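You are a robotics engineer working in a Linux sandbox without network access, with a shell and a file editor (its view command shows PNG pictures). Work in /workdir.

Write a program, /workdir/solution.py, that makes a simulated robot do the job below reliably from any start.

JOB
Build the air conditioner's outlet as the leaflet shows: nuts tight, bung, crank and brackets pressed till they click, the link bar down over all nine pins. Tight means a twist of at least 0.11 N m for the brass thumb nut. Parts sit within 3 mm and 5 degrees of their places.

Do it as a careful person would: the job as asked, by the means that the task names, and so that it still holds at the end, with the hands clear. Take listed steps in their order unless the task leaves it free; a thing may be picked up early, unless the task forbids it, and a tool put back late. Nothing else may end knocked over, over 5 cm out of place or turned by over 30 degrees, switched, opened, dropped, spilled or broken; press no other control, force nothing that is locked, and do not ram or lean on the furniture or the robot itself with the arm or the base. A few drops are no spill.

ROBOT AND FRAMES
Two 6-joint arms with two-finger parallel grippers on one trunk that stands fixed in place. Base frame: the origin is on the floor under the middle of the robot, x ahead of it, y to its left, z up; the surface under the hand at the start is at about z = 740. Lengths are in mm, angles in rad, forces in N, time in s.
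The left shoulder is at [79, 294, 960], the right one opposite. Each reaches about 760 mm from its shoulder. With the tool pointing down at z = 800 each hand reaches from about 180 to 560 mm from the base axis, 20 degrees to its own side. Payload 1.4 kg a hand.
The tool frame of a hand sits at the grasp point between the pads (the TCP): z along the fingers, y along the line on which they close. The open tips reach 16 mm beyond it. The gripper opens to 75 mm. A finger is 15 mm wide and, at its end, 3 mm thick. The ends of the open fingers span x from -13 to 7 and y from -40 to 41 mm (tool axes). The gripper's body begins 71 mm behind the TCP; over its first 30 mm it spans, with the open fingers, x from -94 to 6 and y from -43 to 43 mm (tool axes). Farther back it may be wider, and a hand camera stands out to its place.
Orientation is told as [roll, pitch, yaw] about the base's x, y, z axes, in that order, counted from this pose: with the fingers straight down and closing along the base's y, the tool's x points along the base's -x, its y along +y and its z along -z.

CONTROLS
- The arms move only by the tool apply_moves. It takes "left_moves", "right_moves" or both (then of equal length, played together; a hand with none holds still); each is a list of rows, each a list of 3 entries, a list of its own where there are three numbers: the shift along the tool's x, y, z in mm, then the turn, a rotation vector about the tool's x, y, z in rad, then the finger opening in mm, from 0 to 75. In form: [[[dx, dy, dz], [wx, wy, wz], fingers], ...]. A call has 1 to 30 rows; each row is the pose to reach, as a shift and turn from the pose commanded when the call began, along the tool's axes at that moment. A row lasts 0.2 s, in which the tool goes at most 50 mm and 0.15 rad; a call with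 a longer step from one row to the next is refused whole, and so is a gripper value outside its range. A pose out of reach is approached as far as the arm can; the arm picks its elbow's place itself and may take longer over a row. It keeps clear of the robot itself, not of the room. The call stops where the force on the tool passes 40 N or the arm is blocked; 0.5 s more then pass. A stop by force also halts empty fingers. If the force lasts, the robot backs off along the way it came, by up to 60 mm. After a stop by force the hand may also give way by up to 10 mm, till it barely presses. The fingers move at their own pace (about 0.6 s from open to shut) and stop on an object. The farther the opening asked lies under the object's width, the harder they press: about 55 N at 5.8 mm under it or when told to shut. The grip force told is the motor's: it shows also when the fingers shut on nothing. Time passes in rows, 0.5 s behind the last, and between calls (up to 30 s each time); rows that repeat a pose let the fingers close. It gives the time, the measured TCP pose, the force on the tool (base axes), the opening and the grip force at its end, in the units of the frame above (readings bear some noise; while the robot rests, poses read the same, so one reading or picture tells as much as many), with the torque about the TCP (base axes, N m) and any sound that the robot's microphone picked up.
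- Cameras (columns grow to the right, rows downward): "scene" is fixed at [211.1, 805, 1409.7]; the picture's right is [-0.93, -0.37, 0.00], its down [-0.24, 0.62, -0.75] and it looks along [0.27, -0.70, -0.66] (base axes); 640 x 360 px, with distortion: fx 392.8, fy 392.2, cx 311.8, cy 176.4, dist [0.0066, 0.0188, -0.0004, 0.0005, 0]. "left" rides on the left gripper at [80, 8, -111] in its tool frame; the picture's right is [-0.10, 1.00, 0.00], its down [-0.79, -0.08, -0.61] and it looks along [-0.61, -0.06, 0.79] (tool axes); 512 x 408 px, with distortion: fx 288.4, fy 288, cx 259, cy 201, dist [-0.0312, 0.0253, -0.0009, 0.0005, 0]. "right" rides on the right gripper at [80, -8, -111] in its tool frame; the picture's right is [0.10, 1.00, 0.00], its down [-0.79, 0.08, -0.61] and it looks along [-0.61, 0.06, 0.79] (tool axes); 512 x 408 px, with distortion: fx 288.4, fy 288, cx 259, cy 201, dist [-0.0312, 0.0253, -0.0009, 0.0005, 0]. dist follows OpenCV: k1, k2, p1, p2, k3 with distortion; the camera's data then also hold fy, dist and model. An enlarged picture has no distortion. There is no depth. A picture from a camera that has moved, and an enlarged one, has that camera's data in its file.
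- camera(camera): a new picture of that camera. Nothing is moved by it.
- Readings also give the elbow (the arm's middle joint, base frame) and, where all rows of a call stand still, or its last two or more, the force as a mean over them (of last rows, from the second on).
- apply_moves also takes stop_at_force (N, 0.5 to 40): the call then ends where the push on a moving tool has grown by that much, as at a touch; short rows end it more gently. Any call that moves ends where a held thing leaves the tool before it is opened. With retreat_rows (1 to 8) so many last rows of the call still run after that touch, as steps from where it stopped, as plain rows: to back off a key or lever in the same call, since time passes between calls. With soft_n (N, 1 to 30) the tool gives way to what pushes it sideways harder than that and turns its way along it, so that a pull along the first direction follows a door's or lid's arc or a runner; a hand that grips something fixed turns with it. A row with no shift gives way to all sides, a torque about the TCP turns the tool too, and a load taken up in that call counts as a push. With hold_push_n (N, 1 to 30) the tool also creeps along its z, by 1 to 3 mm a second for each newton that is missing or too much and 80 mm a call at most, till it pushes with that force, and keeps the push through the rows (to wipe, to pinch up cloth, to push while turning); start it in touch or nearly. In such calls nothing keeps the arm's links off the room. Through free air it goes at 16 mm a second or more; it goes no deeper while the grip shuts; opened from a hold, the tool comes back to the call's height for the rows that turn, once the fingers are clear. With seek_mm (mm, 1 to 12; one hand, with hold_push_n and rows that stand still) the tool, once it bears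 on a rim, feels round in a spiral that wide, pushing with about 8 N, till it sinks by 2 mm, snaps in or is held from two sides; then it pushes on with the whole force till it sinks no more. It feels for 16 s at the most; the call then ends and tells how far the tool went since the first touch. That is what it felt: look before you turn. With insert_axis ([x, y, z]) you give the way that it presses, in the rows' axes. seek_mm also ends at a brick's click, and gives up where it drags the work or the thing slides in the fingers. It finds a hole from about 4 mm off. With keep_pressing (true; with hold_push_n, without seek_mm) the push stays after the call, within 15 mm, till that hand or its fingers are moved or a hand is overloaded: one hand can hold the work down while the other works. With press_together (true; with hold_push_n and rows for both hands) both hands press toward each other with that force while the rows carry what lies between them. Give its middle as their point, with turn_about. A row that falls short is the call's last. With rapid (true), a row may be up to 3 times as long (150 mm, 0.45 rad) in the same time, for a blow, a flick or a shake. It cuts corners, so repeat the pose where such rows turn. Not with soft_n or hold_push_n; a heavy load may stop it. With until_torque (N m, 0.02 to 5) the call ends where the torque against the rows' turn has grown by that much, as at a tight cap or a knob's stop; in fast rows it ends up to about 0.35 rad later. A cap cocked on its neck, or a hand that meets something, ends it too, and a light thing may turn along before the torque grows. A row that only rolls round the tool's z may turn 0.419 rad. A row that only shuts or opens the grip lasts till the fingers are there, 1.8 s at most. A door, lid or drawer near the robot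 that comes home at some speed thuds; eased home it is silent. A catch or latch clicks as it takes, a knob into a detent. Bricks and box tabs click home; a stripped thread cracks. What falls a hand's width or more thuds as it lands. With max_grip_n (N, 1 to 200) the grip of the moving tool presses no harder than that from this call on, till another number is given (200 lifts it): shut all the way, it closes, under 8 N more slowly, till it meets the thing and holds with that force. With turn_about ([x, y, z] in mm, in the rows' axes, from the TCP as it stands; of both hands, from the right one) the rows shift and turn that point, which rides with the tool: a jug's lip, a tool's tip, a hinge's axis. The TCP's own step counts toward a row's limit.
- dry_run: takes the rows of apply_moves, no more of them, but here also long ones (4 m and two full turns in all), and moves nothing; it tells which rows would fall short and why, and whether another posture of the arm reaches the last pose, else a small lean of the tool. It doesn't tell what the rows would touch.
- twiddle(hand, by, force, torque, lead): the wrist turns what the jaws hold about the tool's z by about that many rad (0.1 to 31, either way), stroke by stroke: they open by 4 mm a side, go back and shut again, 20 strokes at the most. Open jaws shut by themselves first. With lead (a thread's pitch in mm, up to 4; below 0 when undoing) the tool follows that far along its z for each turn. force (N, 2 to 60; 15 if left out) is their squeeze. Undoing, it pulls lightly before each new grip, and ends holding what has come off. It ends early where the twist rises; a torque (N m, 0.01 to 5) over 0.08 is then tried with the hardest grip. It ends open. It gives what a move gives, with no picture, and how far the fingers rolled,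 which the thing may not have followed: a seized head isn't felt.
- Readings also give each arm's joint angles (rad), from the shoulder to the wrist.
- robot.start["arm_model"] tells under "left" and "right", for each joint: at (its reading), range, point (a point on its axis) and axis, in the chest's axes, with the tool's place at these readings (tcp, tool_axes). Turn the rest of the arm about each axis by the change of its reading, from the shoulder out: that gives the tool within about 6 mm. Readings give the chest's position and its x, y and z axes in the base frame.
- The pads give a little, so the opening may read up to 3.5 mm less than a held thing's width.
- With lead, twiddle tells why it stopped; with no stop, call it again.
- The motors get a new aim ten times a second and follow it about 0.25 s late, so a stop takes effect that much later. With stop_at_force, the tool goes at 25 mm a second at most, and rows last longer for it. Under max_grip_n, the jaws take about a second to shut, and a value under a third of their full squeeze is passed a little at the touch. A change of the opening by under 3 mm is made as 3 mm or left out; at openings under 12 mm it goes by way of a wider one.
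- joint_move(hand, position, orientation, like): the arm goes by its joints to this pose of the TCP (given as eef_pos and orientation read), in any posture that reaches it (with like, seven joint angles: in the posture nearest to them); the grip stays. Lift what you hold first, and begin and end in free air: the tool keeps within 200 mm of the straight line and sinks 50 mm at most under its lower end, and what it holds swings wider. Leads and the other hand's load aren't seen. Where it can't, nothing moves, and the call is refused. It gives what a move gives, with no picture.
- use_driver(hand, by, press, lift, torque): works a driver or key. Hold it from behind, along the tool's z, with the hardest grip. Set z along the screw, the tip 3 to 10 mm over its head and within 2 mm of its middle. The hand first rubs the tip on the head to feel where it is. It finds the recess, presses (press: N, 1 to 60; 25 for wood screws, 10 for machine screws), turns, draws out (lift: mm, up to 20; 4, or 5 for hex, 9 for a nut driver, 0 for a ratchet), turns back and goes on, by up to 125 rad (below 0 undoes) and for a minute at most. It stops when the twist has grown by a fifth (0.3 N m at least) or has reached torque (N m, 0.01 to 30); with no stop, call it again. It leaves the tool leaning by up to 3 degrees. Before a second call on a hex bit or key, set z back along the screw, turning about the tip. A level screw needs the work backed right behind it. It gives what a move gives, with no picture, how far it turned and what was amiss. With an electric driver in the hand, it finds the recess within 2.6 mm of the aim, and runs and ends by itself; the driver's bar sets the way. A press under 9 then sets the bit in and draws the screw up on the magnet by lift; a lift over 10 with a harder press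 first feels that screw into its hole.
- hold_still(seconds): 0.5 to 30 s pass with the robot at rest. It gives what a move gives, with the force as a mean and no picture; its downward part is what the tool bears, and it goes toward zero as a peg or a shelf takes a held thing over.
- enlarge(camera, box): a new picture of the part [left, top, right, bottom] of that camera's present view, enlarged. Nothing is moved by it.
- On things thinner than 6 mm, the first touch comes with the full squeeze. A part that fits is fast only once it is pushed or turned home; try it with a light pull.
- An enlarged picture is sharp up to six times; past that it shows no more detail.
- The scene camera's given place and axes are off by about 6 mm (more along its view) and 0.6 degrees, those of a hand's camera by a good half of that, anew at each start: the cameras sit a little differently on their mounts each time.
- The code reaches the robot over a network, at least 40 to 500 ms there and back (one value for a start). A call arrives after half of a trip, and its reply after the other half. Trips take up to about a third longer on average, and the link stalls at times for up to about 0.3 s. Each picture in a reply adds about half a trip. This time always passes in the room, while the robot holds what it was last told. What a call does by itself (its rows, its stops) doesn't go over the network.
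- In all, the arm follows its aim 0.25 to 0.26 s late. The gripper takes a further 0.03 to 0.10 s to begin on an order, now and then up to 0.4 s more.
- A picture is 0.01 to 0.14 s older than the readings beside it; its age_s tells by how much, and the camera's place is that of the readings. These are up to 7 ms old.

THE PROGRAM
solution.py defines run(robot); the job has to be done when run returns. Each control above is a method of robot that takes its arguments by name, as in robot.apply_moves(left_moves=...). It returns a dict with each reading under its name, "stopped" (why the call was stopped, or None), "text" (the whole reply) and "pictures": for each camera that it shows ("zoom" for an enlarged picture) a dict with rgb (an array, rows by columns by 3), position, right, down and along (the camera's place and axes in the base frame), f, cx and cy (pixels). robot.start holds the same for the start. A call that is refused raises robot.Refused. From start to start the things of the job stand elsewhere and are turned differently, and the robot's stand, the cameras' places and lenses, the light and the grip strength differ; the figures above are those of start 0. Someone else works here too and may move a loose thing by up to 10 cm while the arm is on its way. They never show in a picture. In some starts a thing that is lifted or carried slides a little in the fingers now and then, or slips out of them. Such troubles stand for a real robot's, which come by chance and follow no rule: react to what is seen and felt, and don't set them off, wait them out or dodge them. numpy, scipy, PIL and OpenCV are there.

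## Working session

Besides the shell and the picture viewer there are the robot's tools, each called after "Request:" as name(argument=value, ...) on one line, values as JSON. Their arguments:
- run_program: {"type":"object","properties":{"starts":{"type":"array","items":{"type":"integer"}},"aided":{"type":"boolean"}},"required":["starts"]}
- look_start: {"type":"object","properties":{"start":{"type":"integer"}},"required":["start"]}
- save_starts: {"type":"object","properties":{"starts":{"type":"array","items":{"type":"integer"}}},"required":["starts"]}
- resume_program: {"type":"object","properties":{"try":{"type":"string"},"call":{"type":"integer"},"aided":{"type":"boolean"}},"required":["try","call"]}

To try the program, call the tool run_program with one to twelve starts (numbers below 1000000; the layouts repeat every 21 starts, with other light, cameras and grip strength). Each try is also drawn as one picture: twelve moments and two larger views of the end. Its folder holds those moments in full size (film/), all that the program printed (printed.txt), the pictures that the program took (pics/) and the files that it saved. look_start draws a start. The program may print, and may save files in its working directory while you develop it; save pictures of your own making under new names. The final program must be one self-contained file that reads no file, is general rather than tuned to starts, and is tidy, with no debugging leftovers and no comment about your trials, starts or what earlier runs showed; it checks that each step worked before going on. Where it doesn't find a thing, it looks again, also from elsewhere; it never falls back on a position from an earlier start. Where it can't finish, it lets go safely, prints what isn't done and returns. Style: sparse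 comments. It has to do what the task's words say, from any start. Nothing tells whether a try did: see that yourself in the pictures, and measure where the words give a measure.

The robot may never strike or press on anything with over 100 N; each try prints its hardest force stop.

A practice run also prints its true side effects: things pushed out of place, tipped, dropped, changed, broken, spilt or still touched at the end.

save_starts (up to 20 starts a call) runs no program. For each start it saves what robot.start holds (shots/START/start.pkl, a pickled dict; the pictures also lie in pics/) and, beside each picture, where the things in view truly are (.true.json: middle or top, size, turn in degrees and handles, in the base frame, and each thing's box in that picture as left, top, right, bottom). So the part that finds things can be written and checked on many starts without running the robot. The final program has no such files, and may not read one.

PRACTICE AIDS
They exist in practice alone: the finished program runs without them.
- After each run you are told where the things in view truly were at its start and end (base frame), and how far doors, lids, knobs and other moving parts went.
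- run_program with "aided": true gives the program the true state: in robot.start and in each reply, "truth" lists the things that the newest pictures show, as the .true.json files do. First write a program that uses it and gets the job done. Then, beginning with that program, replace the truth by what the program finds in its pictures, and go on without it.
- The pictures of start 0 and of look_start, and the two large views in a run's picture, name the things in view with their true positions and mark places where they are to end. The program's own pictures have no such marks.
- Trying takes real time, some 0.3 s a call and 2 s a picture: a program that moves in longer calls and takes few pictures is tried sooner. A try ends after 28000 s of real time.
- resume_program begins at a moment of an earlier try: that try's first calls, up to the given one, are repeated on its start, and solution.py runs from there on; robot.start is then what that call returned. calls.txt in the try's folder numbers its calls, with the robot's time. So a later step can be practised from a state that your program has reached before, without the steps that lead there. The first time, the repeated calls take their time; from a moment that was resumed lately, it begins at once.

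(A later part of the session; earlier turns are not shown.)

```bash
cd /workdir && cat src/see.py src/dbg.py; cat mk.sh lg.sh build.sh
```

```text
# ---------------------------------------------------------------- pictures and edge models

class View:
    """An undistorted picture; T is where its camera is thought to be."""

    def __init__(self, picture, T):
        img = np.ascontiguousarray(picture['rgb'])
        self.f = vec(picture['f'], picture.get('fy', picture['f']))
        self.c = vec(picture['cx'], picture['cy']) - 0.5
        if picture.get('dist') is not None:
            K = np.array([[self.f[0], 0, self.c[0]], [0, self.f[1], self.c[1]], [0, 0, 1]])
            mx, my = cv2.initUndistortRectifyMap(K, np.array(picture['dist'], float), None, K,
                                                 img.shape[1::-1], cv2.CV_32FC1)
            img = cv2.remap(img, mx, my, cv2.INTER_CUBIC, borderMode=cv2.BORDER_REPLICATE)
        self.raw = img
        self.img = cv2.GaussianBlur(img.astype(np.float32), (0, 0), 0.8)
        self.h, self.w = img.shape[:2]
        self.T = T
        self.blocked = np.zeros((self.h, self.w), bool)
        self.colours = self.load = self._grain = None

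    def grain(self):
        """The edges' directions as doubled angles, nearly regardless of their contrast."""
        if self._grain is None:
            gx, gy = (cv2.Sobel(self.img, cv2.CV_32F, *d, scale=1 / 8) for d in ((1, 0), (0, 1)))
            xx, yy, xy = (gx * gx).mean(2), (gy * gy).mean(2), (gx * gy).mean(2)
            self._grain = np.dstack([xx - yy, 2 * xy]) / (xx + yy + 9)[..., None]
        return self._grain * ~self.blocked[..., None]

    def window(self, middle, half, size):
        """The geometry of a square cut from the picture and scaled to size, and its pixels here."""
        cut, scale = copy.copy(self), size / (2 * half)
        cut.f, cut.c, cut.w, cut.h = self.f * scale, (self.c - middle + half) * scale, size, size
        return cut, np.stack(np.meshgrid(*[np.arange(size)] * 2), -1) / scale + middle - half

    def pixels(self, local):
        return local[..., :2] / np.maximum(local[..., 2:], 1.0) * self.f + self.c

    def project(self, pts):
        return self.pixels(apply(inv(self.T), pts))

    def on_plane(self, uv, z):
        d = (np.asarray(uv, float) - self.c) / self.f
        d = np.concatenate([d, np.ones(d.shape[:-1] + (1,))], -1) @ self.T[:3, :3].T
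        return self.T[:3, 3] + d * ((z - self.T[2, 3]) / np.minimum(d[..., 2:], -0.02))

    def free(self, uv, margin=2):
        ok = ((uv > margin) & (uv < vec(self.w, self.h) - 1 - margin)).all(-1)
        i = np.where(ok[..., None], uv + 0.5, 0).astype(int)
        return ok & ~self.blocked[i[..., 1], i[..., 0]]


def sample(img, uv):
    uv = uv.astype(np.float32)
    return cv2.remap(img, uv[..., 0], uv[..., 1], cv2.INTER_LINEAR, borderMode=cv2.BORDER_REPLICATE)


def circle(r, n=24, at=(0, 0)):
    a = np.arange(n) * 2 * math.pi / n
    return np.stack([np.cos(a), np.sin(a)], 1) * r + at


def oblong(x0, x1, y0, y1, r=0.0):
    if r == 0:
        return np.array([[x1, y1], [x0, y1], [x0, y0], [x1, y0]], float)
    mids = [(x1 - r, y1 - r), (x0 + r, y1 - r), (x0 + r, y0 + r), (x1 - r, y0 + r)]
    a = np.arange(5) * math.pi / 8
    return np.concatenate([np.stack([np.cos(a + k * math.pi / 2), np.sin(a + k * math.pi / 2)], 1) * r + m
                           for k, m in enumerate(mids)])


def level(outline, z):
    return np.column_stack([outline, np.full(len(outline), float(z))])


def slab(outline, z0, z1):
    return [level(outline, z0), level(outline, z1)]


def block(x0, x1, y0, y1, z0, z1, r=0.0):
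    return slab(oblong(x0, x1, y0, y1, r), z0, z1)


def turned(profile, at=(0, 0), n=24):
    return [level(circle(r, n, at), z) for r, z in profile]


def rod(r, z0, z1, at=(0, 0)):
    return turned([(r, z0), (r, z1)], at)


def moved(T, rings):
    return [apply(T, r) for r in rings]


class Shape:
    """Convex solids, each a stack of rings, and the rims of holes in them."""

    def __init__(self, solids, holes=(), step=2.0):
        self.solids = solids
        self.hulls = []
        edges = []
        for rings in solids:
            rings = np.array(rings)
            nxt = np.roll(rings, -1, 1)
            side = np.cross(nxt[1:] - rings[:-1], rings[1:] - nxt[:-1])
            side /= np.linalg.norm(side, axis=2, keepdims=True) + 1e-12
            top = unit(np.cross(rings[-1], nxt[-1]).sum(0))
            foot = -unit(np.cross(rings[0], nxt[0]).sum(0))
            n = rings.shape[1]
            faces = np.concatenate([np.tile(foot, (1, n, 1)), side, np.tile(top, (1, n, 1))])
            normals = np.vstack([side.reshape(-1, 3), top, foot])
            self.hulls.append((normals, (rings.reshape(-1, 3) @ normals.T).max(0)))
            for a, b, n1, n2 in ((rings, nxt, faces[:-1], faces[1:]),
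                                 (rings[:-1], rings[1:], side, np.roll(side, 1, 1))):
                e = np.concatenate([a, b, n1, n2], 2).reshape(-1, 12)
                edges.append(np.column_stack([e, np.zeros(len(e))]))
        for rim in holes:
            nxt = np.roll(rim, -1, 0)
            n = np.tile(unit(np.cross(rim, nxt).sum(0)), (len(rim), 1))
            edges.append(np.column_stack([rim, nxt, n, n, np.ones(len(rim))]))
        self.edges = E = np.vstack(edges)
        length = np.linalg.norm(E[:, 3:6] - E[:, :3], axis=1)
        count = np.where(length > 0.15, np.ceil(length / step), 0).astype(int)
        self.of = k = np.repeat(np.arange(len(E)), count)
        self.at = (np.arange(len(k)) - np.repeat(np.cumsum(count) - count, count) + 0.5) / count[k]
        self.tangent = (E[k, 3:6] - E[k, :3]) / length[k, None]
        self.points = E[k, :3] + self.at[:, None] * (E[k, 3:6] - E[k, :3])
        self.length = length[k] / count[k]
        self.n1, self.n2, self.rim = E[k, 6:9], E[k, 9:12], E[k, 12] > 0
        self.crease = (self.n1 * self.n2).sum(1) < 0.85
        self.corners = np.vstack([np.vstack(r) for r in solids])

    def keep(self, which):
        for name in ('of', 'at', 'tangent', 'points', 'length', 'n1', 'n2', 'rim', 'crease'):
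            setattr(self, name, getattr(self, name)[which])

    def hides(self, pts, eye, skin=0.12):
        hidden = np.zeros(len(pts), bool)
        for normals, offsets in self.hulls:
            a = pts @ normals.T - offsets + skin
            b = eye @ normals.T - offsets + skin
            t = a / np.where(np.abs(a - b) < 1e-9, 1e-9, a - b)
            enter = np.where(a > 0, np.where(b > 0, 2, t), 0).max(1)
            leave = np.where((b > 0) & (a <= 0), t, 1).min(1)
            hidden |= enter < leave
        return hidden

    def seen(self, eye, outline=False):
        """The edge points that show from eye."""
        ray = eye - self.points
        f1, f2 = (self.n1 * ray).sum(1) > 0, (self.n2 * ray).sum(1) > 0
        k = np.flatnonzero((f1 != f2) | (f1 & (self.rim | (self.crease & (not outline)))))
        out = (self.n1[k] + self.n2[k]) * 0.15
        return k[~self.hides(self.points[k] + out, eye)], f1 != f2


def disc(r):
    return cv2.getStructuringElement(cv2.MORPH_ELLIPSE, (2 * int(r) + 1,) * 2)


def silhouette(solids, view, T, grow=0, floor=-1e9):
    m = np.zeros((view.h, view.w), np.uint8)
    C = inv(view.T)
    for rings in solids:
        local = apply(C, np.maximum(apply(T, np.vstack(rings)), (-1e9, -1e9, floor)))
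        if local[:, 2].min() > 10:
            uv = np.clip(view.pixels(local), -8000, 8000)
            cv2.fillConvexPoly(m, cv2.convexHull(np.round(uv * 16).astype(np.int32)), 1, shift=4)
    return (cv2.dilate(m, disc(grow)) if grow else m) > 0


def edge_points(shape, view, T, outline=False, screens=()):
    """Visible edge points with their pixels and outward normals in the picture."""
    C = inv(view.T) @ T
    eye = inv(C)[:3, 3]
    k, contour = shape.seen(eye, outline)
    P = apply(C, shape.points[k])
    uv = view.pixels(P)
    keep = view.free(uv) & (P[:, 2] > 30)
    for other, To in screens:
        if keep.any():
            keep[keep] = ~other.hides(apply(inv(To) @ T, shape.points[k[keep]]),
                                      apply(inv(To), view.T[:3, 3]), -0.6)
    k, P, uv = k[keep], P[keep], uv[keep]
    t = view.pixels(P + 0.1 * shape.tangent[k] @ C[:3, :3].T) - uv
    size = np.linalg.norm(t, axis=1) + 1e-9
    n = np.stack([t[:, 1], -t[:, 0]], 1) / size[:, None]
    out = np.where(shape.rim[k, None], np.cross(shape.tangent[k], shape.n1[k]), shape.n1[k] + shape.n2[k])
    n *= np.where(((view.pixels(P + 0.1 * out @ C[:3, :3].T) - uv) * n).sum(1) < 0, -1, 1)[:, None]
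    return k, uv, n, size * 10 * shape.length[k], contour[k]


def edge_search(img, uv, n, reach, sign):
    """Offset along n to the likeliest edge, and its strength; sign > 0 asks for darker inside."""
    s = np.arange(-math.ceil(reach) - 2, math.ceil(reach) + 3.0)
    t = np.stack([-n[:, 1], n[:, 0]], 1)
    line = uv[:, None] + s[None, :, None] * n[:, None]
    prof = sum(sample(img, line + d * t[:, None]) for d in (-1.2, 0, 1.2)).reshape(len(uv), len(s), -1) / 3
    g = (prof[:, 2:] - prof[:, :-2]) / 2
    mag = np.sqrt((g * g).mean(2))
    mag = np.where(g.sum(2) * sign[:, None] < 0, 0, mag)
    mid = mag[:, 1:-1]
    peak = (mid >= mag[:, :-2]) & (mid > mag[:, 2:])
    worth = peak * mid / (mid + 6.0) * np.exp(-0.5 * (s[2:-2] / (0.7 * reach)) ** 2)
    j = worth.argmax(1)
    i = np.arange(len(uv))
    a, b, c = mag[i, j], mag[i, j + 1], mag[i, j + 2]
    return s[j + 2] + np.clip(0.5 * (a - c) / np.minimum(a - 2 * b + c, -1e-6), -0.5, 0.5), b * (worth[i, j] > 0)


class Fit:
    """A pose with its covariance (in the pivot's axes) and the share of edges that agree."""

    def __init__(self, T, cov, score, amount):
        self.T, self.cov, self.score, self.amount = T, cov, score, amount


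def fit(shape, views, T0, sigma, pivot=None, reaches=(12, 8, 5, 3, 2), outline=False, dark=0,
        screens=(), start=None):
    """Refines T0 on the pictures' edges; sigma is how far it may be off, in the pivot's axes."""
    P = np.eye(4) if pivot is None else pivot
    sigma = np.asarray(sigma, float)
    prior = np.diag(1 / (sigma * vec(1, 1, 1, DEG, DEG, DEG)) ** 2) if sigma.ndim == 1 else np.linalg.inv(sigma)
    T, H, score, amount = (T0 if start is None else start), prior, 0.0, 0.0
    pts = apply(inv(P), shape.points)
    for reach in reaches:
        found = []
        for view in views:
            k, uv, n, length, contour = edge_points(shape, view, T, outline, screens)
            if len(k):
                sign = np.where(shape.rim[k], 1 if dark <= 0 else -1, dark * contour)
                d, g = edge_search(view.img, uv, n, reach, sign)
                found.append((view, k, uv + d[:, None] * n, n, np.minimum(length / 6, 1), g, contour | shape.rim[k]))
        if not found:
            return Fit(T, np.linalg.inv(prior), 0.0, 0.0)
        for spread in (0.6 * reach, 0.4 * reach, 0.25 * reach):
            H, b = prior.copy(), -prior @ log(inv(T0 @ P) @ T @ P)
            agree = amount = 0.0
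            for view, k, target, n, share, g, sure in found:
                C = inv(view.T) @ T @ P
                X = apply(C, pts[k])
                r = ((target - view.pixels(X)) * n).sum(1)
                a = n * view.f / X[:, 2:]
                a = np.column_stack([a, -(a * X[:, :2]).sum(1) / X[:, 2]]) @ C[:3, :3]
                J = np.column_stack([a, np.cross(pts[k], a)])
                w = share * g * g / (g * g + 9) / (1 + (r / spread) ** 2) ** 2 / max(spread, 0.7) ** 2
                H += J.T @ (J * w[:, None])
                b += J.T @ (w * r)
                agree += (share * sure * (np.abs(r) < 1.5) * (g > 1.5)).sum()
                amount += (share * sure).sum()
            T = T @ P @ exp(np.linalg.solve(H, b)) @ inv(P)
            score = agree / max(amount, 1e-6)
    return Fit(T, np.linalg.inv(H), score, amount)


def slides(view, uv, n, weight, spread, blur):
    """The shifts in the picture at which these edges find most of their like."""
    far = int(min(3.5 * math.sqrt(np.linalg.eigvalsh(spread)[1]), 200))
    grain = np.pad(cv2.GaussianBlur(view.grain(), (0, 0), blur), ((far, far), (far, far), (0, 0)))
    corner = np.round(uv).astype(int)
    angle = np.column_stack([n[:, 0] ** 2 - n[:, 1] ** 2, 2 * n[:, 0] * n[:, 1]])
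    lo = corner.min(0)
    stencil = np.zeros(tuple(np.ptp(corner, axis=0)[::-1] + 1) + (2,), np.float32)
    np.add.at(stencil, tuple((corner - lo).T[::-1]), angle * (weight / weight.sum())[:, None])
    window = grain[lo[1]:lo[1] + len(stencil) + 2 * far, lo[0]:lo[0] + stencil.shape[1] + 2 * far]
    worth = cv2.matchTemplate(np.ascontiguousarray(window, np.float32), stencil, cv2.TM_CCORR)
    d = np.stack(np.meshgrid(*[np.arange(-far, far + 1.0)] * 2), -1)
    worth *= np.exp(-np.einsum('abi,ij,abj->ab', d, np.linalg.inv(spread), d) / 40).astype(np.float32)
    peaks = np.argwhere((worth == cv2.dilate(worth, disc(4))) & (worth >= 0.6 * worth.max()))
    return [d[p] for p in sorted(map(tuple, peaks), key=lambda p: -worth[p])[:4]]


def locate(shape, view, T, cov, pivot, tint=None, **how):
    """Like fit, but searches as far as cov allows; tint marks the pixels of the shape's colour."""
    def edges(T):
        return edge_points(shape, view, T, how.get('outline', False), how.get('screens', ()))

    def worth(found):
        share = 1.0
        if tint is not None:
            k, uv, n, length, contour = edges(found.T)
            if contour.any():
                inner = (uv - 2.5 * n)[None, contour]
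                share = 0.5 + 0.5 * np.average(sample(tint.astype(np.float32), inner)[0], weights=length[contour] + 1e-6)
        return found.score * found.amount ** 0.3 * share

    best, most = Fit(T, cov, 0.0, 0.0), 0.0
    draws = np.random.default_rng(0).standard_normal((4, 6)) @ np.linalg.cholesky(cov).T
    for draw in [np.zeros(6)] + [s * d for d in draws for s in (1, -1)]:
        guess = T @ pivot @ exp(draw) @ inv(pivot)
        k, uv, n, length, contour = edges(guess)
        if len(k) < 8:
            break
        C = inv(view.T) @ guess @ pivot
        pts = apply(inv(pivot), shape.points[k])
        A = np.stack([(view.pixels(apply(C @ exp(d), pts)) - uv) / d.sum() for d in np.diag(0.01 * MM_DEG)], 2)
        mean = A.mean(0)
        spread = mean @ cov @ mean.T + np.eye(2)
        rest = math.sqrt(np.einsum('pik,kl,pil->p', A - mean, cov, A - mean).mean())
        reach = min(max(2.0 * rest + 2.5, 4.0), 22.0)
        reaches = [reach] + [r for r in (15, 10, 7, 4.5) if r < 0.8 * reach] + [3, 2]
        shifts = []
        if spread.trace() > 4:
            shifts = slides(view, uv, n, length * np.where(contour | shape.rim[k], 1, 0.4), spread, min(1 + 0.6 * rest, 6))
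        for d in shifts + [np.zeros(2)] * all(np.hypot(*d) > 3 for d in shifts):
            start = guess @ pivot @ exp(cov @ mean.T @ np.linalg.solve(spread, d)) @ inv(pivot)
            found = fit(shape, [view], T, cov, pivot, reaches, start=start, **how)
            found.worth = worth(found)
            if found.worth > most:
                best, most = found, found.worth
        if best.score > 0.88 or rest < 3:
            break
    return best


# ---- debug
import time as _time, traceback as _tb, pickle as _pk
np.set_printoptions(precision=1,suppress=True,linewidth=200)
_OUT=open('out.txt','w'); _N=dict(pic=0,t=0,call=0,job=None); _print=print
def say(*a): _print('%4.0f c%d'%(_N['t'],_N['call']),*a,file=_OUT,flush=True)
def print(*a): say('PRINT',*a); _print(*a)
def _p(T): return '%s y%.0f t%.0f'%(T[:3,3],heading(T)/DEG,tilt(T)/DEG)
def _wrap(cls,name,before=None,after=None):
    f=getattr(cls,name)
    def g(*a,**k):
        if before: before(*a,**k)
        r=f(*a,**k)
        if after: after(r,*a,**k)
        return r
    setattr(cls,name,g)
def _note(r,arm,reply):
    _N['t']=reply['time']; _N['call']+=reply is not arm.robot.start
    ex=[l[:150] for l in reply['text'].split('\n') if not l.startswith(('left_','right_','chest','time','left joints','right joints','stops so far','picture','Picture')) and reply is not arm.robot.start]
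    if ex or _N.get('press'): say('    !',arm.hand[0],'F',arm.force,'M',np.array(reply[arm.hand+'_ft_torque']).round(2).tolist(),'z%.1f'%arm.pose()[2,3],'w',arm.width,*ex)
_wrap(Arm,'note',None,_note)
class _TimeUp(BaseException): pass
def _look(v,arm,*a,**k):
    _N['pic']+=1; _N['call']+=1; v.n=_N['pic']; v.items=[]
    if v.n>_N.get('limit',900): raise _TimeUp()
_FITS=[]
_wrap(Arm,'look',None,_look)
def _snap(v):
    im=(255*(v.raw[:,:,::-1]/255.)**.75).astype(np.uint8)
    for uv,good in v.items:
        for p in uv[::2]: cv2.circle(im,tuple(np.round(p*8).astype(int)),5,(0,255,0) if good else (0,0,255),-1,cv2.LINE_AA,3)
    cv2.putText(im,str(v.n),(4,400),0,.6,(0,255,255),1); cv2.imwrite('v%03d.jpg'%v.n,im,[cv2.IMWRITE_JPEG_QUALITY,80])
def _see(f,S,v,t,least=.55,slip=None):
    if _N.get('quiet') or least==0: return
    T=v.T@inv(S.belief.mount(v.hand))@t.T if t.held else t.T
    _C=inv(v.T); _FITS.append(dict(n=v.n,kind=t.kind.name,held=t.held,C=_C@(v.T@inv(S.belief.mount(v.hand))@f.T if t.held else f.T),cam=v.T,mount=S.belief.mount(v.hand),hand=v.hand,opening=v.opening,score=f.score,amount=f.amount,good=f.good,
        screens=[(next((k.name for k in KINDS if k.shape is s),'beam'),_C@To) for s,To in (() if t.held else S.screens(v,t,T))]))
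    v.items.append((edge_points(t.kind.shape,v,T,screens=() if t.held else S.screens(v,t,T))[1],f.good)); _snap(v)
    say('    v%d'%v.n,'held' if t.held else 'see',t.kind.name,'%.2f/%d s%.0f'%(f.score,f.amount,f.surprise),f.update[2]/MM_DEG,'' if f.good else 'BAD')
_wrap(Scene,'see',None,_see)
def _study(r,S,V):
    _N['quiet']=0
    for t in S.things: say('  thing',t.kind.name,_p(t.T),'w%.2f'%t.worth)
_wrap(Scene,'study',lambda *a:_N.update(quiet=1),_study)
_wrap(Scene,'examine',None,lambda r,S,v,t:say('  examine',t.kind.name,r,_p(t.T),'w%.2f'%t.worth))
_wrap(Scene,'forget',lambda S,t:say('  forget',t.kind.name,_p(t.T)))
_wrap(Belief,'match_fingers',None,lambda r,B,h,V:say('fingers',h,r,B.x[B.part(h,B.MOUNT)]/MM_DEG))
_wrap(Job,'fit',lambda J,t:say('FIT',t.kind.name,t.seat[:3,3],'cpu%.0f'%_time.process_time()),lambda r,J,t:say('FITTED',t.kind.name,r,'base',_p(J.scene.base.T)))
_wrap(Job,'carry',lambda J,t,l:say(' carry',t.kind.name,l.hand,'w%.1f cost%.1f'%(l.width,l.cost),'from',_p(t.T@l.G),'to',_p(J.planner.world(l.site)@l.onto@l.G),l.site.anchor.kind.name if l.site.anchor else 'table'))
_wrap(Job,'place',lambda J,a,s,o:say(' place w',a.width,a.reply[a.hand+'_grip_force']),lambda r,J,a,s,o:say(' placed F',a.force))
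_wrap(Job,'pick',None,lambda r,J,a,t,l:say(' picked inhand',log(t.T@l.G)/MM_DEG))
_wrap(Arm,'trim',lambda a:say('      trim',(a.spun(a.read,a.ahead-a.lead)-a.sent)[:3,3],'%.1f'%(gap(a.read,a.sent)[1]/DEG)))
_wrap(Job,'read_seat',None,lambda r,J,a,t,g:say(' measure',t.kind.name,*([None] if r is None else (r[:3,3],Rotation.from_matrix(r[:3,:3]).as_euler('zyx',True)[::-1])),'ray',unit(apply(inv(J.scene.base.T)@a.pose(),(80,0,-111))-g[:3,3])*10,'base',J.scene.base.T[:2,3],'%.1f'%(heading(J.scene.base.T)/DEG)))
_wrap(Planner,'stroke',None,lambda r,*a:say(' stroke',r))
_wrap(Arm,'press',lambda *a:_N.update(press=1),lambda *a:_N.update(press=0))
_wrap(Belief,'lift_along_ray',lambda B,t,h,T,r:say('   alongray %.1f'%r))
_wrap(Job,'put_back',lambda *a:say(' put_back'))
_wrap(Job,'watch',None,lambda r,J,a,an,g:say('     at',(a.pose()@a.held.T-g)[:3,3],Rotation.from_matrix((a.pose()@a.held.T@inv(g))[:3,:3]).as_rotvec()/DEG,'F',a.force))
_misfit=misfit
def misfit(k,T,g):
    r=_misfit(k,T,g); say('   misfit',np.array(r)); return r
_play=Arm.play
def _pl(a,poses,opening=None,**how):
    r=_play(a,poses,opening,**how)
    if 'until_torque' in how: say('   turn',how,r,len(poses),'F',a.force,'M',a.reply[a.hand+'_ft_torque'],'w',a.width,a.reply[a.hand+'_grip_force'],'yaw%.0f'%(heading(a.pose()@DOWN)/DEG))
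    return r
Arm.play=_pl
def run(robot):
    J=_N['job']=Job(robot)
    only=ONLY(robot.start) if 'ONLY' in globals() else None
    if only and isinstance(only[0],str): EXPERIMENT(J,only[0]); only=only[1:]
    if only:
        keep=[id(z) for i in only for z in STEPS[i][1]]; fit0=J.fit; J.fit=lambda t: fit0(t) if id(t.seat) in keep else True; J.recheck=(J.recheck if {4,5}<=set(only) else lambda k:True)
    try: J.run()
    except _TimeUp: print('TIME UP')
    except Exception: say(_tb.format_exc()); _print(_tb.format_exc()[-300:])
    _pk.dump(_FITS,open('fits.pkl','wb')); say('scales',J.belief.x[84:]*100)
    say('END cpu%.0f'%_time.process_time())
#!/bin/bash
# ./mk.sh "{start:[steps]}"  -> debug build
python - "$1" <<'P'
import pickle,sys
only=eval(sys.argv[1] or '{}')
tab=[(pickle.load(open(f'/workdir/shots/{s%21}/start.pkl','rb')),v) for s,v in only.items()]
tab=[(st['left_eef_pos']+st['right_eef_pos'],v) for st,v in tab]
src=''.join(open(f'/workdir/src/{f}.py').read() for f in ('kin see parts belief arm scene plan job dbg '+__import__('os').environ.get('X','')).split())
if tab: src+=f"\ndef ONLY(st):\n    d,v=min(((np.abs(np.array(p)-(list(st['left_eef_pos'])+list(st['right_eef_pos']))).max(),v) for p,v in {tab}),key=lambda x:x[0])\n    return v if d<12 else None\n"
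open('/workdir/solution.py','w').write(src)
P
python -m pyflakes solution.py 2>/dev/null; python -c "import ast;ast.parse(open('/workdir/solution.py').read())"
#!/bin/bash
# lg.sh run from_pattern nlines [exclude]
awk -v p="$2" 'f||$0~p{f=1;print}' /workdir/runs/$1/out.txt | grep -v "trim${4:+\\|$4}" | head -n $3 | sed 's/; the commanded.*//; s/(the readings.*//; s/  */ /g' | cut -c1-170
#!/bin/bash
cd /workdir/src; cat $(for f in "$@"; do echo $f.py; done) > ../solution.py
```

```bash
cd /workdir && ./lg.sh 023_start16 'FIT bung' 75 | cut -c1-150
```

```text
 80 c51 FIT bung [-20. 42. 5.6] cpu27
 115 c55 v27 see parts block 0.90/153 s6 [-2.7 0.3 2.1 -0.1 0.1 -0. ] 
 115 c56 v28 see bung 0.99/78 s1 [-0. 0. 1.5 -0.2 -0.1 -0.1] 
 115 c56 examine bung True [ 442.3 -170.4 740.1] y-0 t0 w1.55
 115 c56 carry bung left w17.0 cost5.2 from [ 439.1 -167.3 767.2] y135 t30 to [552.7 89.3 772.6] y165 t30 base
 118 c58 v29 see bung 0.99/60 s0 [-0.4 0.1 0.1 -0.3 -0.2 -0.1] 
 120 c60 v30 see bung 1.00/64 s1 [-0.3 -0.1 0.6 -0.1 -0.1 -0.1] 
 123 c62 v31 see bung 0.97/92 s2 [-0.2 -0.3 0.6 -0. 0.1 -0.2] 
 134 c70 v32 held bung 0.79/66 s2 [ 1. 0.2 -0.3 -0.5 0.5 0.5] 
 134 c70 picked inhand [ 1.4 0.1 -0.6 0. 0.4 0.3]
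 134 c70 place w 15.0 49.8
 139 c73 v33 see base 0.97/252 s1 [-1.2 0.5 -0.2 0. 0.1 0.2] 
 139 c74 v34 see base 0.99/199 s1 [-0.1 0. 0.2 -0. -0. 0. ] 
 139 c74 v34 held bung 0.80/35 s0 [-0.1 -0. 0.1 -0.1 0. 0.1] 
 139 c74 at [ 1.4 0.1 33.3] [ 0.2 0. -0.1] F [ 1. -0.5 -1. ]
 142 c76 v35 see base 0.98/148 s3 [-0.1 0.8 -0. 0. -0. 0.1] 
 142 c76 v35 held bung 1.00/44 s1 [ 0.3 -0.1 -0.6 0.1 -0.2 0.1] 
 142 c76 at [ 0.5 -0.1 10.3] [ 0. -0.1 -0.2] F [-3.7 1.6 0.2]
 145 c78 v36 see base 0.97/134 s1 [-2.1 0.4 -0.9 -0. -0.2 0.1] 
 145 c78 v36 held bung 0.99/46 s0 [ 0.2 -0.1 -0.4 0.1 -0.1 0. ] 
 145 c78 at [ 1.2 -0.2 5.9] [-0.1 -0.5 -0.2] F [-2.5 -0.1 3.9]
 145 c78 misfit [3.3 6.7]
 148 c80 ! l F [1.2 0.1 8.6] M [0.02, 0.07, 0.0] z777.5 w 15.6
 148 c81 ! l F [ 1. 0.2 13.8] M [-0.02, 0.06, -0.02] z776.7 w 15.6
 149 c82 ! l F [ 0.5 0.7 16.5] M [0.08, -0.02, 0.01] z775.4 w 15.6
 150 c83 ! l F [ 0.2 -0.2 18.6] M [0.07, -0.07, -0.03] z774.5 w 15.6
 151 c84 ! l F [-2.9 0.3 21.7] M [-0.04, -0.13, 0.0] z773.4 w 15.6
 152 c85 ! l F [ 0.9 -0.2 22.6] M [0.0, -0.14, -0.01] z771.7 w 15.6
 152 c86 ! l F [ 2. -1.7 24.5] M [0.03, -0.17, 0.03] z770.2 w 15.6
 153 c87 ! l F [ 2. -1.1 24.8] M [0.09, -0.2, 0.1] z766.0 w 15.6
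 154 c88 ! l F [-3.9 1.2 31.9] M [-0.1, -0.43, 0.08] z763.7 w 15.6
 155 c89 ! l F [-5.2 2.1 36.3] M [-0.15, -0.46, -0.01] z762.6 w 15.6
 156 c90 ! l F [ 4.5 -1.9 39.6] M [0.02, -0.34, 0.05] z762.3 w 15.6
 157 c91 ! l F [ 1.6 -1.1 13.1] M [0.09, -0.09, 0.0] z777.4 w 15.6
 158 c92 ! l F [0.1 0. 5.9] M [0.03, -0.16, -0.02] z778.6 w 15.6
 158 c93 ! l F [-1.5 0.4 8. ] M [-0.01, -0.15, -0.02] z778.0 w 15.6
 159 c94 ! l F [ 3. -2.1 14. ] M [0.07, -0.21, 0.01] z776.9 w 15.6
 160 c95 ! l F [ 1.3 -1.2 15.3] M [0.1, -0.19, -0.01] z776.2 w 15.6
 161 c96 ! l F [ 0.6 -0.6 17.7] M [0.03, -0.33, -0.05] z775.0 w 15.6
 162 c97 ! l F [ 1.8 -1.6 21.2] M [-0.01, -0.28, 0.0] z772.9 w 15.6
 162 c98 ! l F [ 2.1 -0.9 23.1] M [0.0, -0.34, -0.02] z771.8 w 15.6
 163 c99 ! l F [ 0.4 -1.1 24.1] M [-0.1, -0.49, -0.03] z768.4 w 15.6
 164 c100 ! l F [ 3.1 -2.1 29.4] M [-0.06, -0.46, -0.02] z765.7 w 15.6
 165 c101 ! l F [ 3.3 -2.8 34.2] M [-0.04, -0.58, -0.02] z764.6 w 15.5
 165 c102 ! l F [ 2.6 -2.4 37.2] M [-0.08, -0.71, -0.01] z763.6 w 15.5
 166 c103 ! l F [ 2.7 -1.3 36.5] M [-0.07, -0.71, -0.02] z759.8 w 15.3
 167 c104 ! l F [-2.7 1.4 8.8] M [-0.09, -0.06, -0.04] z773.9 w 15.3 stopped in row 1 (left hand): the force on the tool passed its limit at 42 N 
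 171 c107 v37 see base 0.96/230 s3 [-9.8 7.2 -0. 0.1 -0. -0.1] 
 174 c109 v38 see base 0.08/114 s0 [ 0. 0.1 -0. -0. 0. 0. ] BAD
 174 c109 v38 held bung 0.65/43 s3 [ -3.2 -0.1 -1.7 0.3 -10.4 -0.3] 
 174 c109 at [-8.5 3.2 5.3] [-1.9 -7.2 0.2] F [1.5 0.1 1.3]
 177 c111 v39 see base 0.13/119 s0 [-0. 0.5 -0.1 0. 0. 0. ] BAD
 177 c111 v39 held bung 0.93/40 s1 [-1.5 0. 0.6 -0.1 -7.8 -0. ] 
 177 c111 at [-8.5 3.6 5.9] [-0.9 -5.4 0. ] F [-1.1 0.3 -0.2]
 180 c113 v40 see base 0.63/128 s45 [-6.2 -1.1 0.8 0. 0.6 0. ] 
 180 c113 v40 held bung 0.93/37 s0 [-0.3 0. 0.2 -0.1 -0.5 -0. ] 
 180 c113 at [3.5 1.8 9.4] [-0. -0.8 -0.2] F [-4.7 0.9 -0.4]
 186 c115 v41 see base 0.98/130 s4 [-0.6 4.2 -0.8 -0.1 -0.3 -0.1] 
 186 c115 v41 held bung 0.96/37 s0 [ 0. 0. -0.1 -0.1 -0.1 -0. ] 
 186 c115 at [0.2 0.7 6. ] [ 0.3 0.1 -0.2] F [ 3.5 -2.3 5.3]
 186 c115 misfit [3.4 6.7]
 189 c117 ! l F [-7.6 3.1 7.3] M [0.04, -0.11, -0.05] z775.5 w 15.3
 190 c118 ! l F [-8. 3.4 9.5] M [0.03, -0.1, 0.07] z775.0 w 15.3
 191 c119 ! l F [-5.8 2.6 13.2] M [0.04, -0.14, 0.06] z774.1 w 15.3
 191 c120 ! l F [ 3.4 -1.3 17.7] M [0.08, -0.05, 0.01] z773.6 w 15.3
 192 c121 ! l F [ 1.2 -1.7 20.5] M [0.02, -0.07, -0.02] z772.8 w 15.3
 193 c122 ! l F [-2. 0.1 24.2] M [-0.09, -0.12, -0.03] z771.1 w 15.3
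 194 c123 ! l F [ 1.9 -2.5 26.7] M [0.01, -0.12, -0.04] z770.2 w 15.3
 194 c124 ! l F [ 2.5 -0.8 27.2] M [-0.02, -0.12, -0.03] z768.7 w 15.3
 195 c125 ! l F [-1. 0.4 27.7] M [-0.06, -0.22, -0.01] z765.3 w 15.3
 196 c126 ! l F [ 2.1 -0.2 33.9] M [-0.07, -0.21, -0.01] z763.8 w 15.3
 197 c127 ! l F [ 2.3 -1.9 37.7] M [-0.01, -0.24, 0.01] z763.1 w 15.3
 198 c128 ! l F [ 2.6 -1. 14.6] M [0.02, -0.06, -0.01] z774.0 w 15.3 stopped in row 1 (left hand): the force on the tool passed its limit at 42 N 
 200 c131 v42 see base 0.98/241 s16 [-0.5 4.5 -1. 0.2 -0.2 0.2] 
 203 c133 v43 see base 0.94/134 s9 [-1. 0.6 -0.6 0.1 0.1 -0.1] 
```

```bash
cd /workdir && ./lg.sh 023_start16 'c133 v43' 70 'see base' | cut -c1-130; grep -h -B1 -i "snap\|click" runs/023_start*/out.txt | grep -v "^--" | sed 's/  */ /g' | cut -c1-140 | head -40
```

```text
 156 c82 ! r F [ 2. 2.8 22.4] M [-0.06, -0.13, -0.05] z760.9 w 15.7
 157 c83 ! r F [ 4.9 5.8 24.1] M [-0.26, -0.1, -0.06] z757.6 w 15.7 heard: snap
 176 c79 ! r F [ 2.9 2.3 15.7] M [0.05, -0.11, 0.03] z763.1 w 15.9
 178 c80 ! r F [ 2.4 0.4 16.4] M [0.14, -0.27, 0.0] z759.6 w 15.9 heard: snap
 179 c85 ! r F [-0.6 -0.6 16.3] M [0.12, -0.22, 0.01] z768.5 w 15.9
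 180 c86 ! r F [ 0.8 0.3 16.7] M [0.09, -0.24, -0.04] z765.6 w 15.9 heard: snap
 232 c153 ! l F [-3.3 0.7 18.6] M [0.0, -0.1, 0.0] z769.6 w 15.3
 233 c154 ! l F [ 1.8 -2. 20.6] M [0.06, -0.11, -0.01] z767.1 w 15.2 heard: snap
 173 c97 at [ 1.8 -0.7 3.7] [-0.1 -0.7 0.2] F [-5.3 3.1 5.6]
 174 c98 ! l F [ 2.1 -0.4 -3.4] M [0.0, 0.09, -0.01] z771.2 w 15.2 heard: snap stopped in row 3 (left hand): the force on the tool passed it
1055 c542 ! r F [ 0.5 2.6 23.9] M [0.45, 0.26, 0.04] z800.0 w 27.1
1056 c543 ! r F [-2.9 2.8 25.8] M [0.64, 0.11, -0.03] z797.4 w 27.1 heard: snap
1681 c946 ! l F [ 4.1 0.6 20.2] M [-0.41, -0.01, -0.01] z779.9 w 29.0
1682 c947 ! l F [ 3.7 -0.5 23.2] M [-0.57, 0.44, -0.24] z778.2 w 29.0 heard: snap
1794 c1016 ! r F [ 0.7 0.3 18.1] M [0.02, 0.04, -0.02] z778.0 w 29.0
1795 c1017 ! r F [-1. 1.5 18.6] M [0.38, -0.27, -0.17] z776.4 w 29.0 heard: snap
 154 c80 ! l F [ 2. -1.4 19.8] M [0.08, 0.04, 0.03] z766.6 w 15.9
 155 c81 ! l F [ 2.5 -1.8 17.9] M [0.23, -0.06, 0.06] z763.4 w 15.9 heard: snap
 170 c87 ! r F [-0.2 -0.3 19.2] M [0.0, -0.14, 0.05] z764.5 w 15.9
 171 c88 ! r F [ 3.3 1.8 25.1] M [-0.07, -0.06, -0.01] z761.7 w 15.9 heard: snap
 169 c82 ! r F [ 0.9 1.5 22.1] M [-0.1, -0.14, -0.03] z764.2 w 15.5
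 170 c83 ! r F [ 1.1 -0.4 23.5] M [0.0, -0.18, -0.01] z760.6 w 15.5 heard: snap
 164 c92 ! l F [-1. -0.2 18.3] M [-0.09, -0.16, -0.03] z767.1 w 15.9
 164 c93 ! l F [-0.1 -0.7 20.4] M [0.0, -0.13, 0.02] z764.3 w 15.4 heard: snap
```

```bash
cd /workdir && grep -n "FITTED\|snap\|PRINT" runs/023_start16/out.txt | cut -c1-150 | head; awk '$2=="c133"{f=1} f' runs/023_start16/out.txt | grep -v "trim\|see base" | head -60 | sed 's/; the commanded.*//; s/(the readings.*//; s/  */ /g' | cut -c1-140
```

```text
157: 233 c154     ! l F [ 1.8 -2.  20.6] M [0.06, -0.11, -0.01] z767.1 w 15.2 heard: snap
168: 239 c162 FITTED bung True base [500.1  78.9 739.8] y-90 t0
204: 285 c190 FITTED motor True base [502.4  78.6 739.9] y-90 t0
333: 602 c337 PRINT stopped: row 1 steps farther than a row can; nothing moved
334: 602 c337 PRINT not done: nut
335: 602 c337 PRINT not done: nut
336: 602 c337 PRINT not done: crank
337: 602 c337 PRINT not done: vane
338: 602 c337 PRINT not done: vane
339: 602 c337 PRINT not done: vane
 203 c133 v43 held bung 0.95/36 s0 [-0. 0. -0. -0.1 -0.2 0. ] 
 203 c133 at [ 0.7 -3.2 6.3] [-0.6 -0.4 0. ] F [-2.2 0.7 7.9]
 210 c135 v44 held bung 0.96/36 s0 [ 0. 0. -0.1 -0. -0. 0. ] 
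 210 c135 at [ 0.6 -2.6 4.4] [-0.5 -0.1 0. ] F [ 1.9 -0.7 16.8]
 210 c135 misfit [3.1 6.5]
 212 c137 ! l F [-2.8 1.2 19.3] M [-0.02, -0.1, -0.01] z774.3 w 15.3
 213 c138 ! l F [ 0.6 -1.2 22.3] M [-0.05, -0.06, 0.03] z773.4 w 15.3
 214 c139 ! l F [ 1.9 -0.3 25.3] M [-0.06, 0.07, -0.04] z771.5 w 15.3
 214 c140 ! l F [ 2.1 -1.2 28.3] M [-0.07, -0.12, -0.01] z770.0 w 15.3
 215 c141 ! l F [ 2.5 -1.4 28.5] M [-0.06, -0.03, 0.02] z766.9 w 15.3
 216 c142 ! l F [-1.6 1.7 32.7] M [-0.15, -0.08, -0.05] z765.0 w 15.3
 217 c143 ! l F [-3. 1.3 37.8] M [-0.14, -0.08, -0.05] z764.0 w 15.3
 218 c144 ! l F [ 1.3 -1.2 15.7] M [0.01, 0.01, -0.02] z775.4 w 15.3 stopped in row 1 (left hand): the force on the tool passed its limit at
 222 c149 v46 held bung 0.92/36 s0 [ 0.1 0. -0.2 0. -0.2 0. ] 
 222 c149 at [ 1. -2.2 6.3] [-0.5 -0.4 0.4] F [-2.2 0.6 7.9]
 229 c151 v47 held bung 0.92/37 s0 [ 0.1 0. -0.1 -0. -0. 0. ] 
 229 c151 at [ 0.2 -2. 4.7] [-0.1 -0.2 0.1] F [-0.6 -1. 16.3]
 229 c151 misfit [2.2 6.5]
 232 c153 ! l F [-3.3 0.7 18.6] M [0.0, -0.1, 0.0] z769.6 w 15.3
 233 c154 ! l F [ 1.8 -2. 20.6] M [0.06, -0.11, -0.01] z767.1 w 15.2 heard: snap
 233 c155 ! l F [-5.3 1.1 8.5] M [0.11, -0.06, 0.01] z769.1 w 15.2
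 234 c156 ! l F [-7.3 2.1 7.2] M [-0.01, -0.12, 0.06] z770.1 w 15.2
 235 c157 ! l F [ 4.1 -1.9 4.4] M [0.05, 0.05, 0.02] z770.9 w 15.2
 236 c158 ! l F [-8.1 3.7 0. ] M [-0.03, 0.04, 0.0] z771.3 w 15.3
 236 c158 placed F [-8.1 3.7 0. ]
 239 c162 v49 see bung 1.00/30 s0 [ 0.2 -0. 0.4 -0.1 -0.3 -0. ] 
 239 c162 measure bung [-20. 42.2 6. ] [ 0.3 -0.1 120. ] ray [-1.5 -5.7 8.1] base [500.1 78.9] -89.7
 239 c162 misfit [0.2 0.5]
 239 c162 FITTED bung True base [500.1 78.9 739.8] y-90 t0
 239 c162 FIT motor [158. 13. 3.9] cpu34
 250 c166 v50 see parts block 0.84/95 s14 [ 0.1 1.1 -4.4 -0.2 0.2 -0.4] 
 250 c167 v51 see motor 0.77/164 s1 [-0.3 -0.3 1.7 -0.5 -0.2 1.6] 
 250 c167 examine motor True [ 368.2 -334. 740.1] y-72 t0 w1.12
 250 c167 carry motor right w28.2 cost2.6 from [ 368.2 -334. 759.6] y108 t0 to [513.9 -79. 763.1] y90 t0 base
 257 c169 v52 see motor 0.85/147 s3 [-2.2 0.1 0.5 0.1 0.3 0.2] 
 260 c171 v53 see motor 0.86/159 s2 [-0.3 -0.4 0.7 -0.1 -0.3 0.1] 
 263 c173 v54 see motor 0.80/176 s1 [ 0.3 -0. 0.4 -0.5 -0.4 -0. ] 
 267 c177 v55 held motor 0.77/147 s0 [-0.3 0. 0.2 -0. -0.7 -0.2] 
 267 c177 picked inhand [-0. 0. -0.2 0.1 -0.9 -0.4]
 267 c177 place w 26.7 49.9
 272 c181 v57 held motor 0.69/119 s0 [ 0.1 0.1 -0.1 0. 0.4 -0. ] 
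 272 c181 at [ 0.6 3.1 42.2] [ 0.5 -0.2 0.8] F [-3.7 -0.7 -0.5]
 276 c183 v58 held motor 0.70/118 s1 [-0.1 0. -0.1 0.1 0.5 -0.1] 
 276 c183 at [ 1.1 -1.1 20.7] [ 0.6 -0.2 0.1] F [-1. 0.1 0.3]
 279 c185 v59 held motor 0.71/120 s0 [ 0.1 -0. -0.2 -0.1 0.5 0.1] 
 279 c185 at [ 0.2 -0.8 11.3] [ 0.4 0.1 -0. ] F [0.4 0.4 0.2]
 279 c185 misfit [ 1.3 11.9]
 282 c186 placed F [-7.2 -3.4 1.5]
 285 c190 v61 see motor 0.85/129 s0 [ 0.1 0.1 1.8 0.2 -0.2 -0.6] 
 285 c190 measure motor [158.1 13.1 5.3] [ 0.2 0.1 -0.5] ray [-4.3 0. 9. ] base [502.4 78.6] -90.1
 285 c190 misfit [0.3 1.5]
 285 c190 misfit [0.3 1.5]
 285 c190 FITTED motor True base [502.4 78.6 739.9] y-90 t0
 285 c190 FIT nut [132. 13. 23.3] cpu44
 291 c193 v62 see parts block 1.00/112 s6 [ 1.2 0.8 0.8 0. -0.3 -0.2] 
 291 c194 v63 see nut 0.50/84 s7 [-4.8 -1.3 4.8 10.6 12.9 1.5] BAD
 291 c194 examine nut False [ 480.3 -210.7 765. ] y-41 t89 w0.97
 296 c196 v64 see parts block 0.87/121 s3 [ 0.2 0.7 1.1 -0. -0.2 -0.2] 
 296 c197 v65 see nut 0.94/97 s2 [-0.1 -0. 1.1 0.5 0.7 -0.1] 
 296 c197 examine nut True [ 484.1 -216.4 755.1] y-0 t0 w1.20
```

```bash
cd /workdir && for s in 1 5 6 8 9 12 13 18; do echo "== $s"; awk '/FIT bung/{f=1} /FITTED bung/{exit} f' runs/023_start$s/out.txt | grep "carry\| at \|misfit\|see base" | sed 's/  */ /g' | cut -c1-140 | tail -n 9 | head -n 7; done
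```

```text
== 1
 142 c70 at [ 1.8 -0.6 34. ] [-0. 0.3 0.4] F [-1.9 -1.9 0.2]
 145 c72 v35 see base 0.99/127 s7 [-0.8 0.6 0.2 0.1 -0.1 0.1] 
 145 c72 at [ 1.1 -0.9 10.3] [-0. 0.3 0.3] F [-3. -2.8 1.3]
 148 c74 v36 see base 0.99/115 s0 [-0.4 0.7 -0.6 0.1 -0. 0.1] 
 148 c74 at [ 1. -0.2 5.9] [ 0. -0. 0.1] F [0.8 0.3 4.1]
 148 c74 misfit [1.8 6.5]
 164 c90 v37 see base 0.99/228 s2 [-1.4 0.3 0.4 0.1 -0.1 0. ] 
== 5
 142 c70 at [ 0.4 1.9 31.7] [0.1 0.2 0.3] F [ 0.8 0.4 -0.2]
 145 c72 v35 see base 0.96/156 s8 [ 0.9 1.2 0.1 0. -0.2 0.1] 
 145 c72 at [-0.9 -0.1 11.4] [ 0.1 0.2 -0.5] F [ 0.3 -0.2 1.1]
 148 c74 v36 see base 0.93/134 s0 [ 0.9 0.1 0. -0.3 -0.2 0.1] 
 148 c74 at [ 0.2 -0.3 4.5] [ 0.3 0.1 -0.3] F [-3.7 1.5 2.1]
 148 c74 misfit [0.9 4.5]
 161 c87 v37 see base 0.99/329 s2 [ 0.2 -0.8 -0.2 -0.2 0. -0. ] 
== 6
 157 c75 at [ 0.1 -1.4 8.8] [-0.2 0.1 0.1] F [ 3.4 2.8 -0.8]
 160 c77 v36 see base 0.99/123 s2 [-0.3 -0.4 -0.1 -0. 0. -0. ] 
 160 c77 at [ 1.1 -0.1 12. ] [ 0.2 -0.2 0.1] F [-3.4 -2.7 1.2]
 162 c79 v37 see base 0.96/112 s0 [-0.1 -0.1 -0.6 -0.3 -0.3 -0.3] 
 162 c79 at [0.8 0. 4.8] [ 0.2 -0.3 0.2] F [5.1 2.5 4.7]
 162 c79 misfit [1. 5.4]
 178 c95 v38 see base 0.99/231 s1 [ 0.4 0.6 0.3 -0.1 -0.1 0.1] 
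== 8
 153 c70 at [ 1.1 -0.4 33.7] [0.2 0. 0.3] F [-3.4 -3. -0.3]
 157 c72 v35 see base 0.98/123 s2 [-0.4 0.3 0.3 0.1 -0. 0. ] 
 157 c72 at [ 0.1 -1.2 10.3] [0.1 0. 0.3] F [0.7 0.4 0.9]
 160 c74 v36 see base 0.92/111 s0 [-1.1 -0.4 -0.3 -0.1 0.1 -0.1] 
 160 c74 at [0.4 0.2 5.2] [ 0.1 -0.3 0. ] F [-4. -3.5 4.4]
 160 c74 misfit [1.5 5.7]
 178 c90 v37 see base 0.99/232 s2 [-0.3 0.3 0.7 0. -0.1 0.1] 
== 9
 148 c81 v38 see base 0.99/238 s7 [-3.8 0.5 0.1 -0. 0. 0.3] 
 150 c83 v39 see base 0.96/112 s6 [-0.2 0.4 0.3 -0. -0.1 0.1] 
 150 c83 at [-0.8 0.9 8.3] [ 0.2 0.3 -0.2] F [-0.7 0.3 -1.3]
 157 c85 v40 see base 0.97/106 s0 [-1.1 0.3 -0.5 0. 0.2 -0. ] 
 157 c85 at [ 0.2 -0.1 5.1] [-0.2 -0.2 0.2] F [-4.3 0.3 3.7]
 157 c85 misfit [1.2 5.7]
 170 c99 v41 see base 0.98/247 s0 [-0.3 -0.1 0.1 -0. 0. -0.1] 
== 12
 159 c69 at [ 5.6 0.3 35.3] [-0.2 -0.5 0.2] F [-4.8 -3.1 0.7]
 164 c71 v35 see base 0.73/133 s4 [-0.3 0.4 0.1 0.2 0. -0. ] 
 164 c71 at [ 0.1 -0.1 10.5] [-0.2 0.1 0.3] F [-4. -5.9 0.6]
 167 c73 v36 see base 0.79/109 s0 [ 0.3 0.3 -0.6 0. 0.1 -0. ] 
 167 c73 at [1.3 1. 5.3] [ 0.2 -0.2 0.4] F [1.2 0. 2.7]
 167 c73 misfit [1.3 6. ]
 186 c87 v37 see base 0.91/209 s2 [0.9 1.6 0.4 0.1 0. 0.1] 
== 13
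 164 c75 at [-0. 0.5 34.6] [-0.2 -0.1 0.2] F [1. 0.3 0.2]
 168 c77 v38 see base 0.66/135 s9 [-0.8 0.7 0.1 0.1 -0.1 0.2] 
 168 c77 at [-0.2 -1.7 9.4] [-0.2 0.1 -0.1] F [ 5.1 2.9 -2.3]
 171 c79 v39 see base 0.91/124 s0 [-0. 0.6 -1.3 0. 0. 0.1] 
 171 c79 at [ 1. -0.2 5.4] [ 0.2 -0.2 0. ] F [-1.1 -1.3 4.2]
 171 c79 misfit [1.4 6.7]
 186 c91 v40 see base 0.98/195 s2 [-1.5 -0.5 -0.2 0.1 0. 0.1] 
== 18
 174 c98 ! l F [ 2.1 -0.4 -3.4] M [0.0, 0.09, -0.01] z771.2 w 15.2 heard: snap stopped in row 3 (left hand): the force on the tool passed it
 174 c99 v40 see base 0.94/82 s4 [ 3. -2.5 1.8 0. 0.3 -0. ] 
 174 c99 at [ 4.2 -2.7 1. ] [-0.4 -1.5 0.1] F [ 2.1 -0.4 -3.4]
 174 c99 misfit [ 1.3 -0.5]
 176 c100 ! l F [-1.7 0.6 -2.5] M [0.02, 0.0, -0.02] z770.8 w 15.2 stopped in row 3 (left hand): the force on the tool passed its limit at 4
 178 c102 ! l F [ 6. -2.1 -2. ] M [0.0, -0.04, 0.0] z780.2 w 31.4 stopped in row 4 (left hand): the force on the tool passed its limit at 40
 178 c103 v41 see base 0.98/226 s23 [-0.3 -1.7 2. -0.1 -0.1 -0.2] 
```

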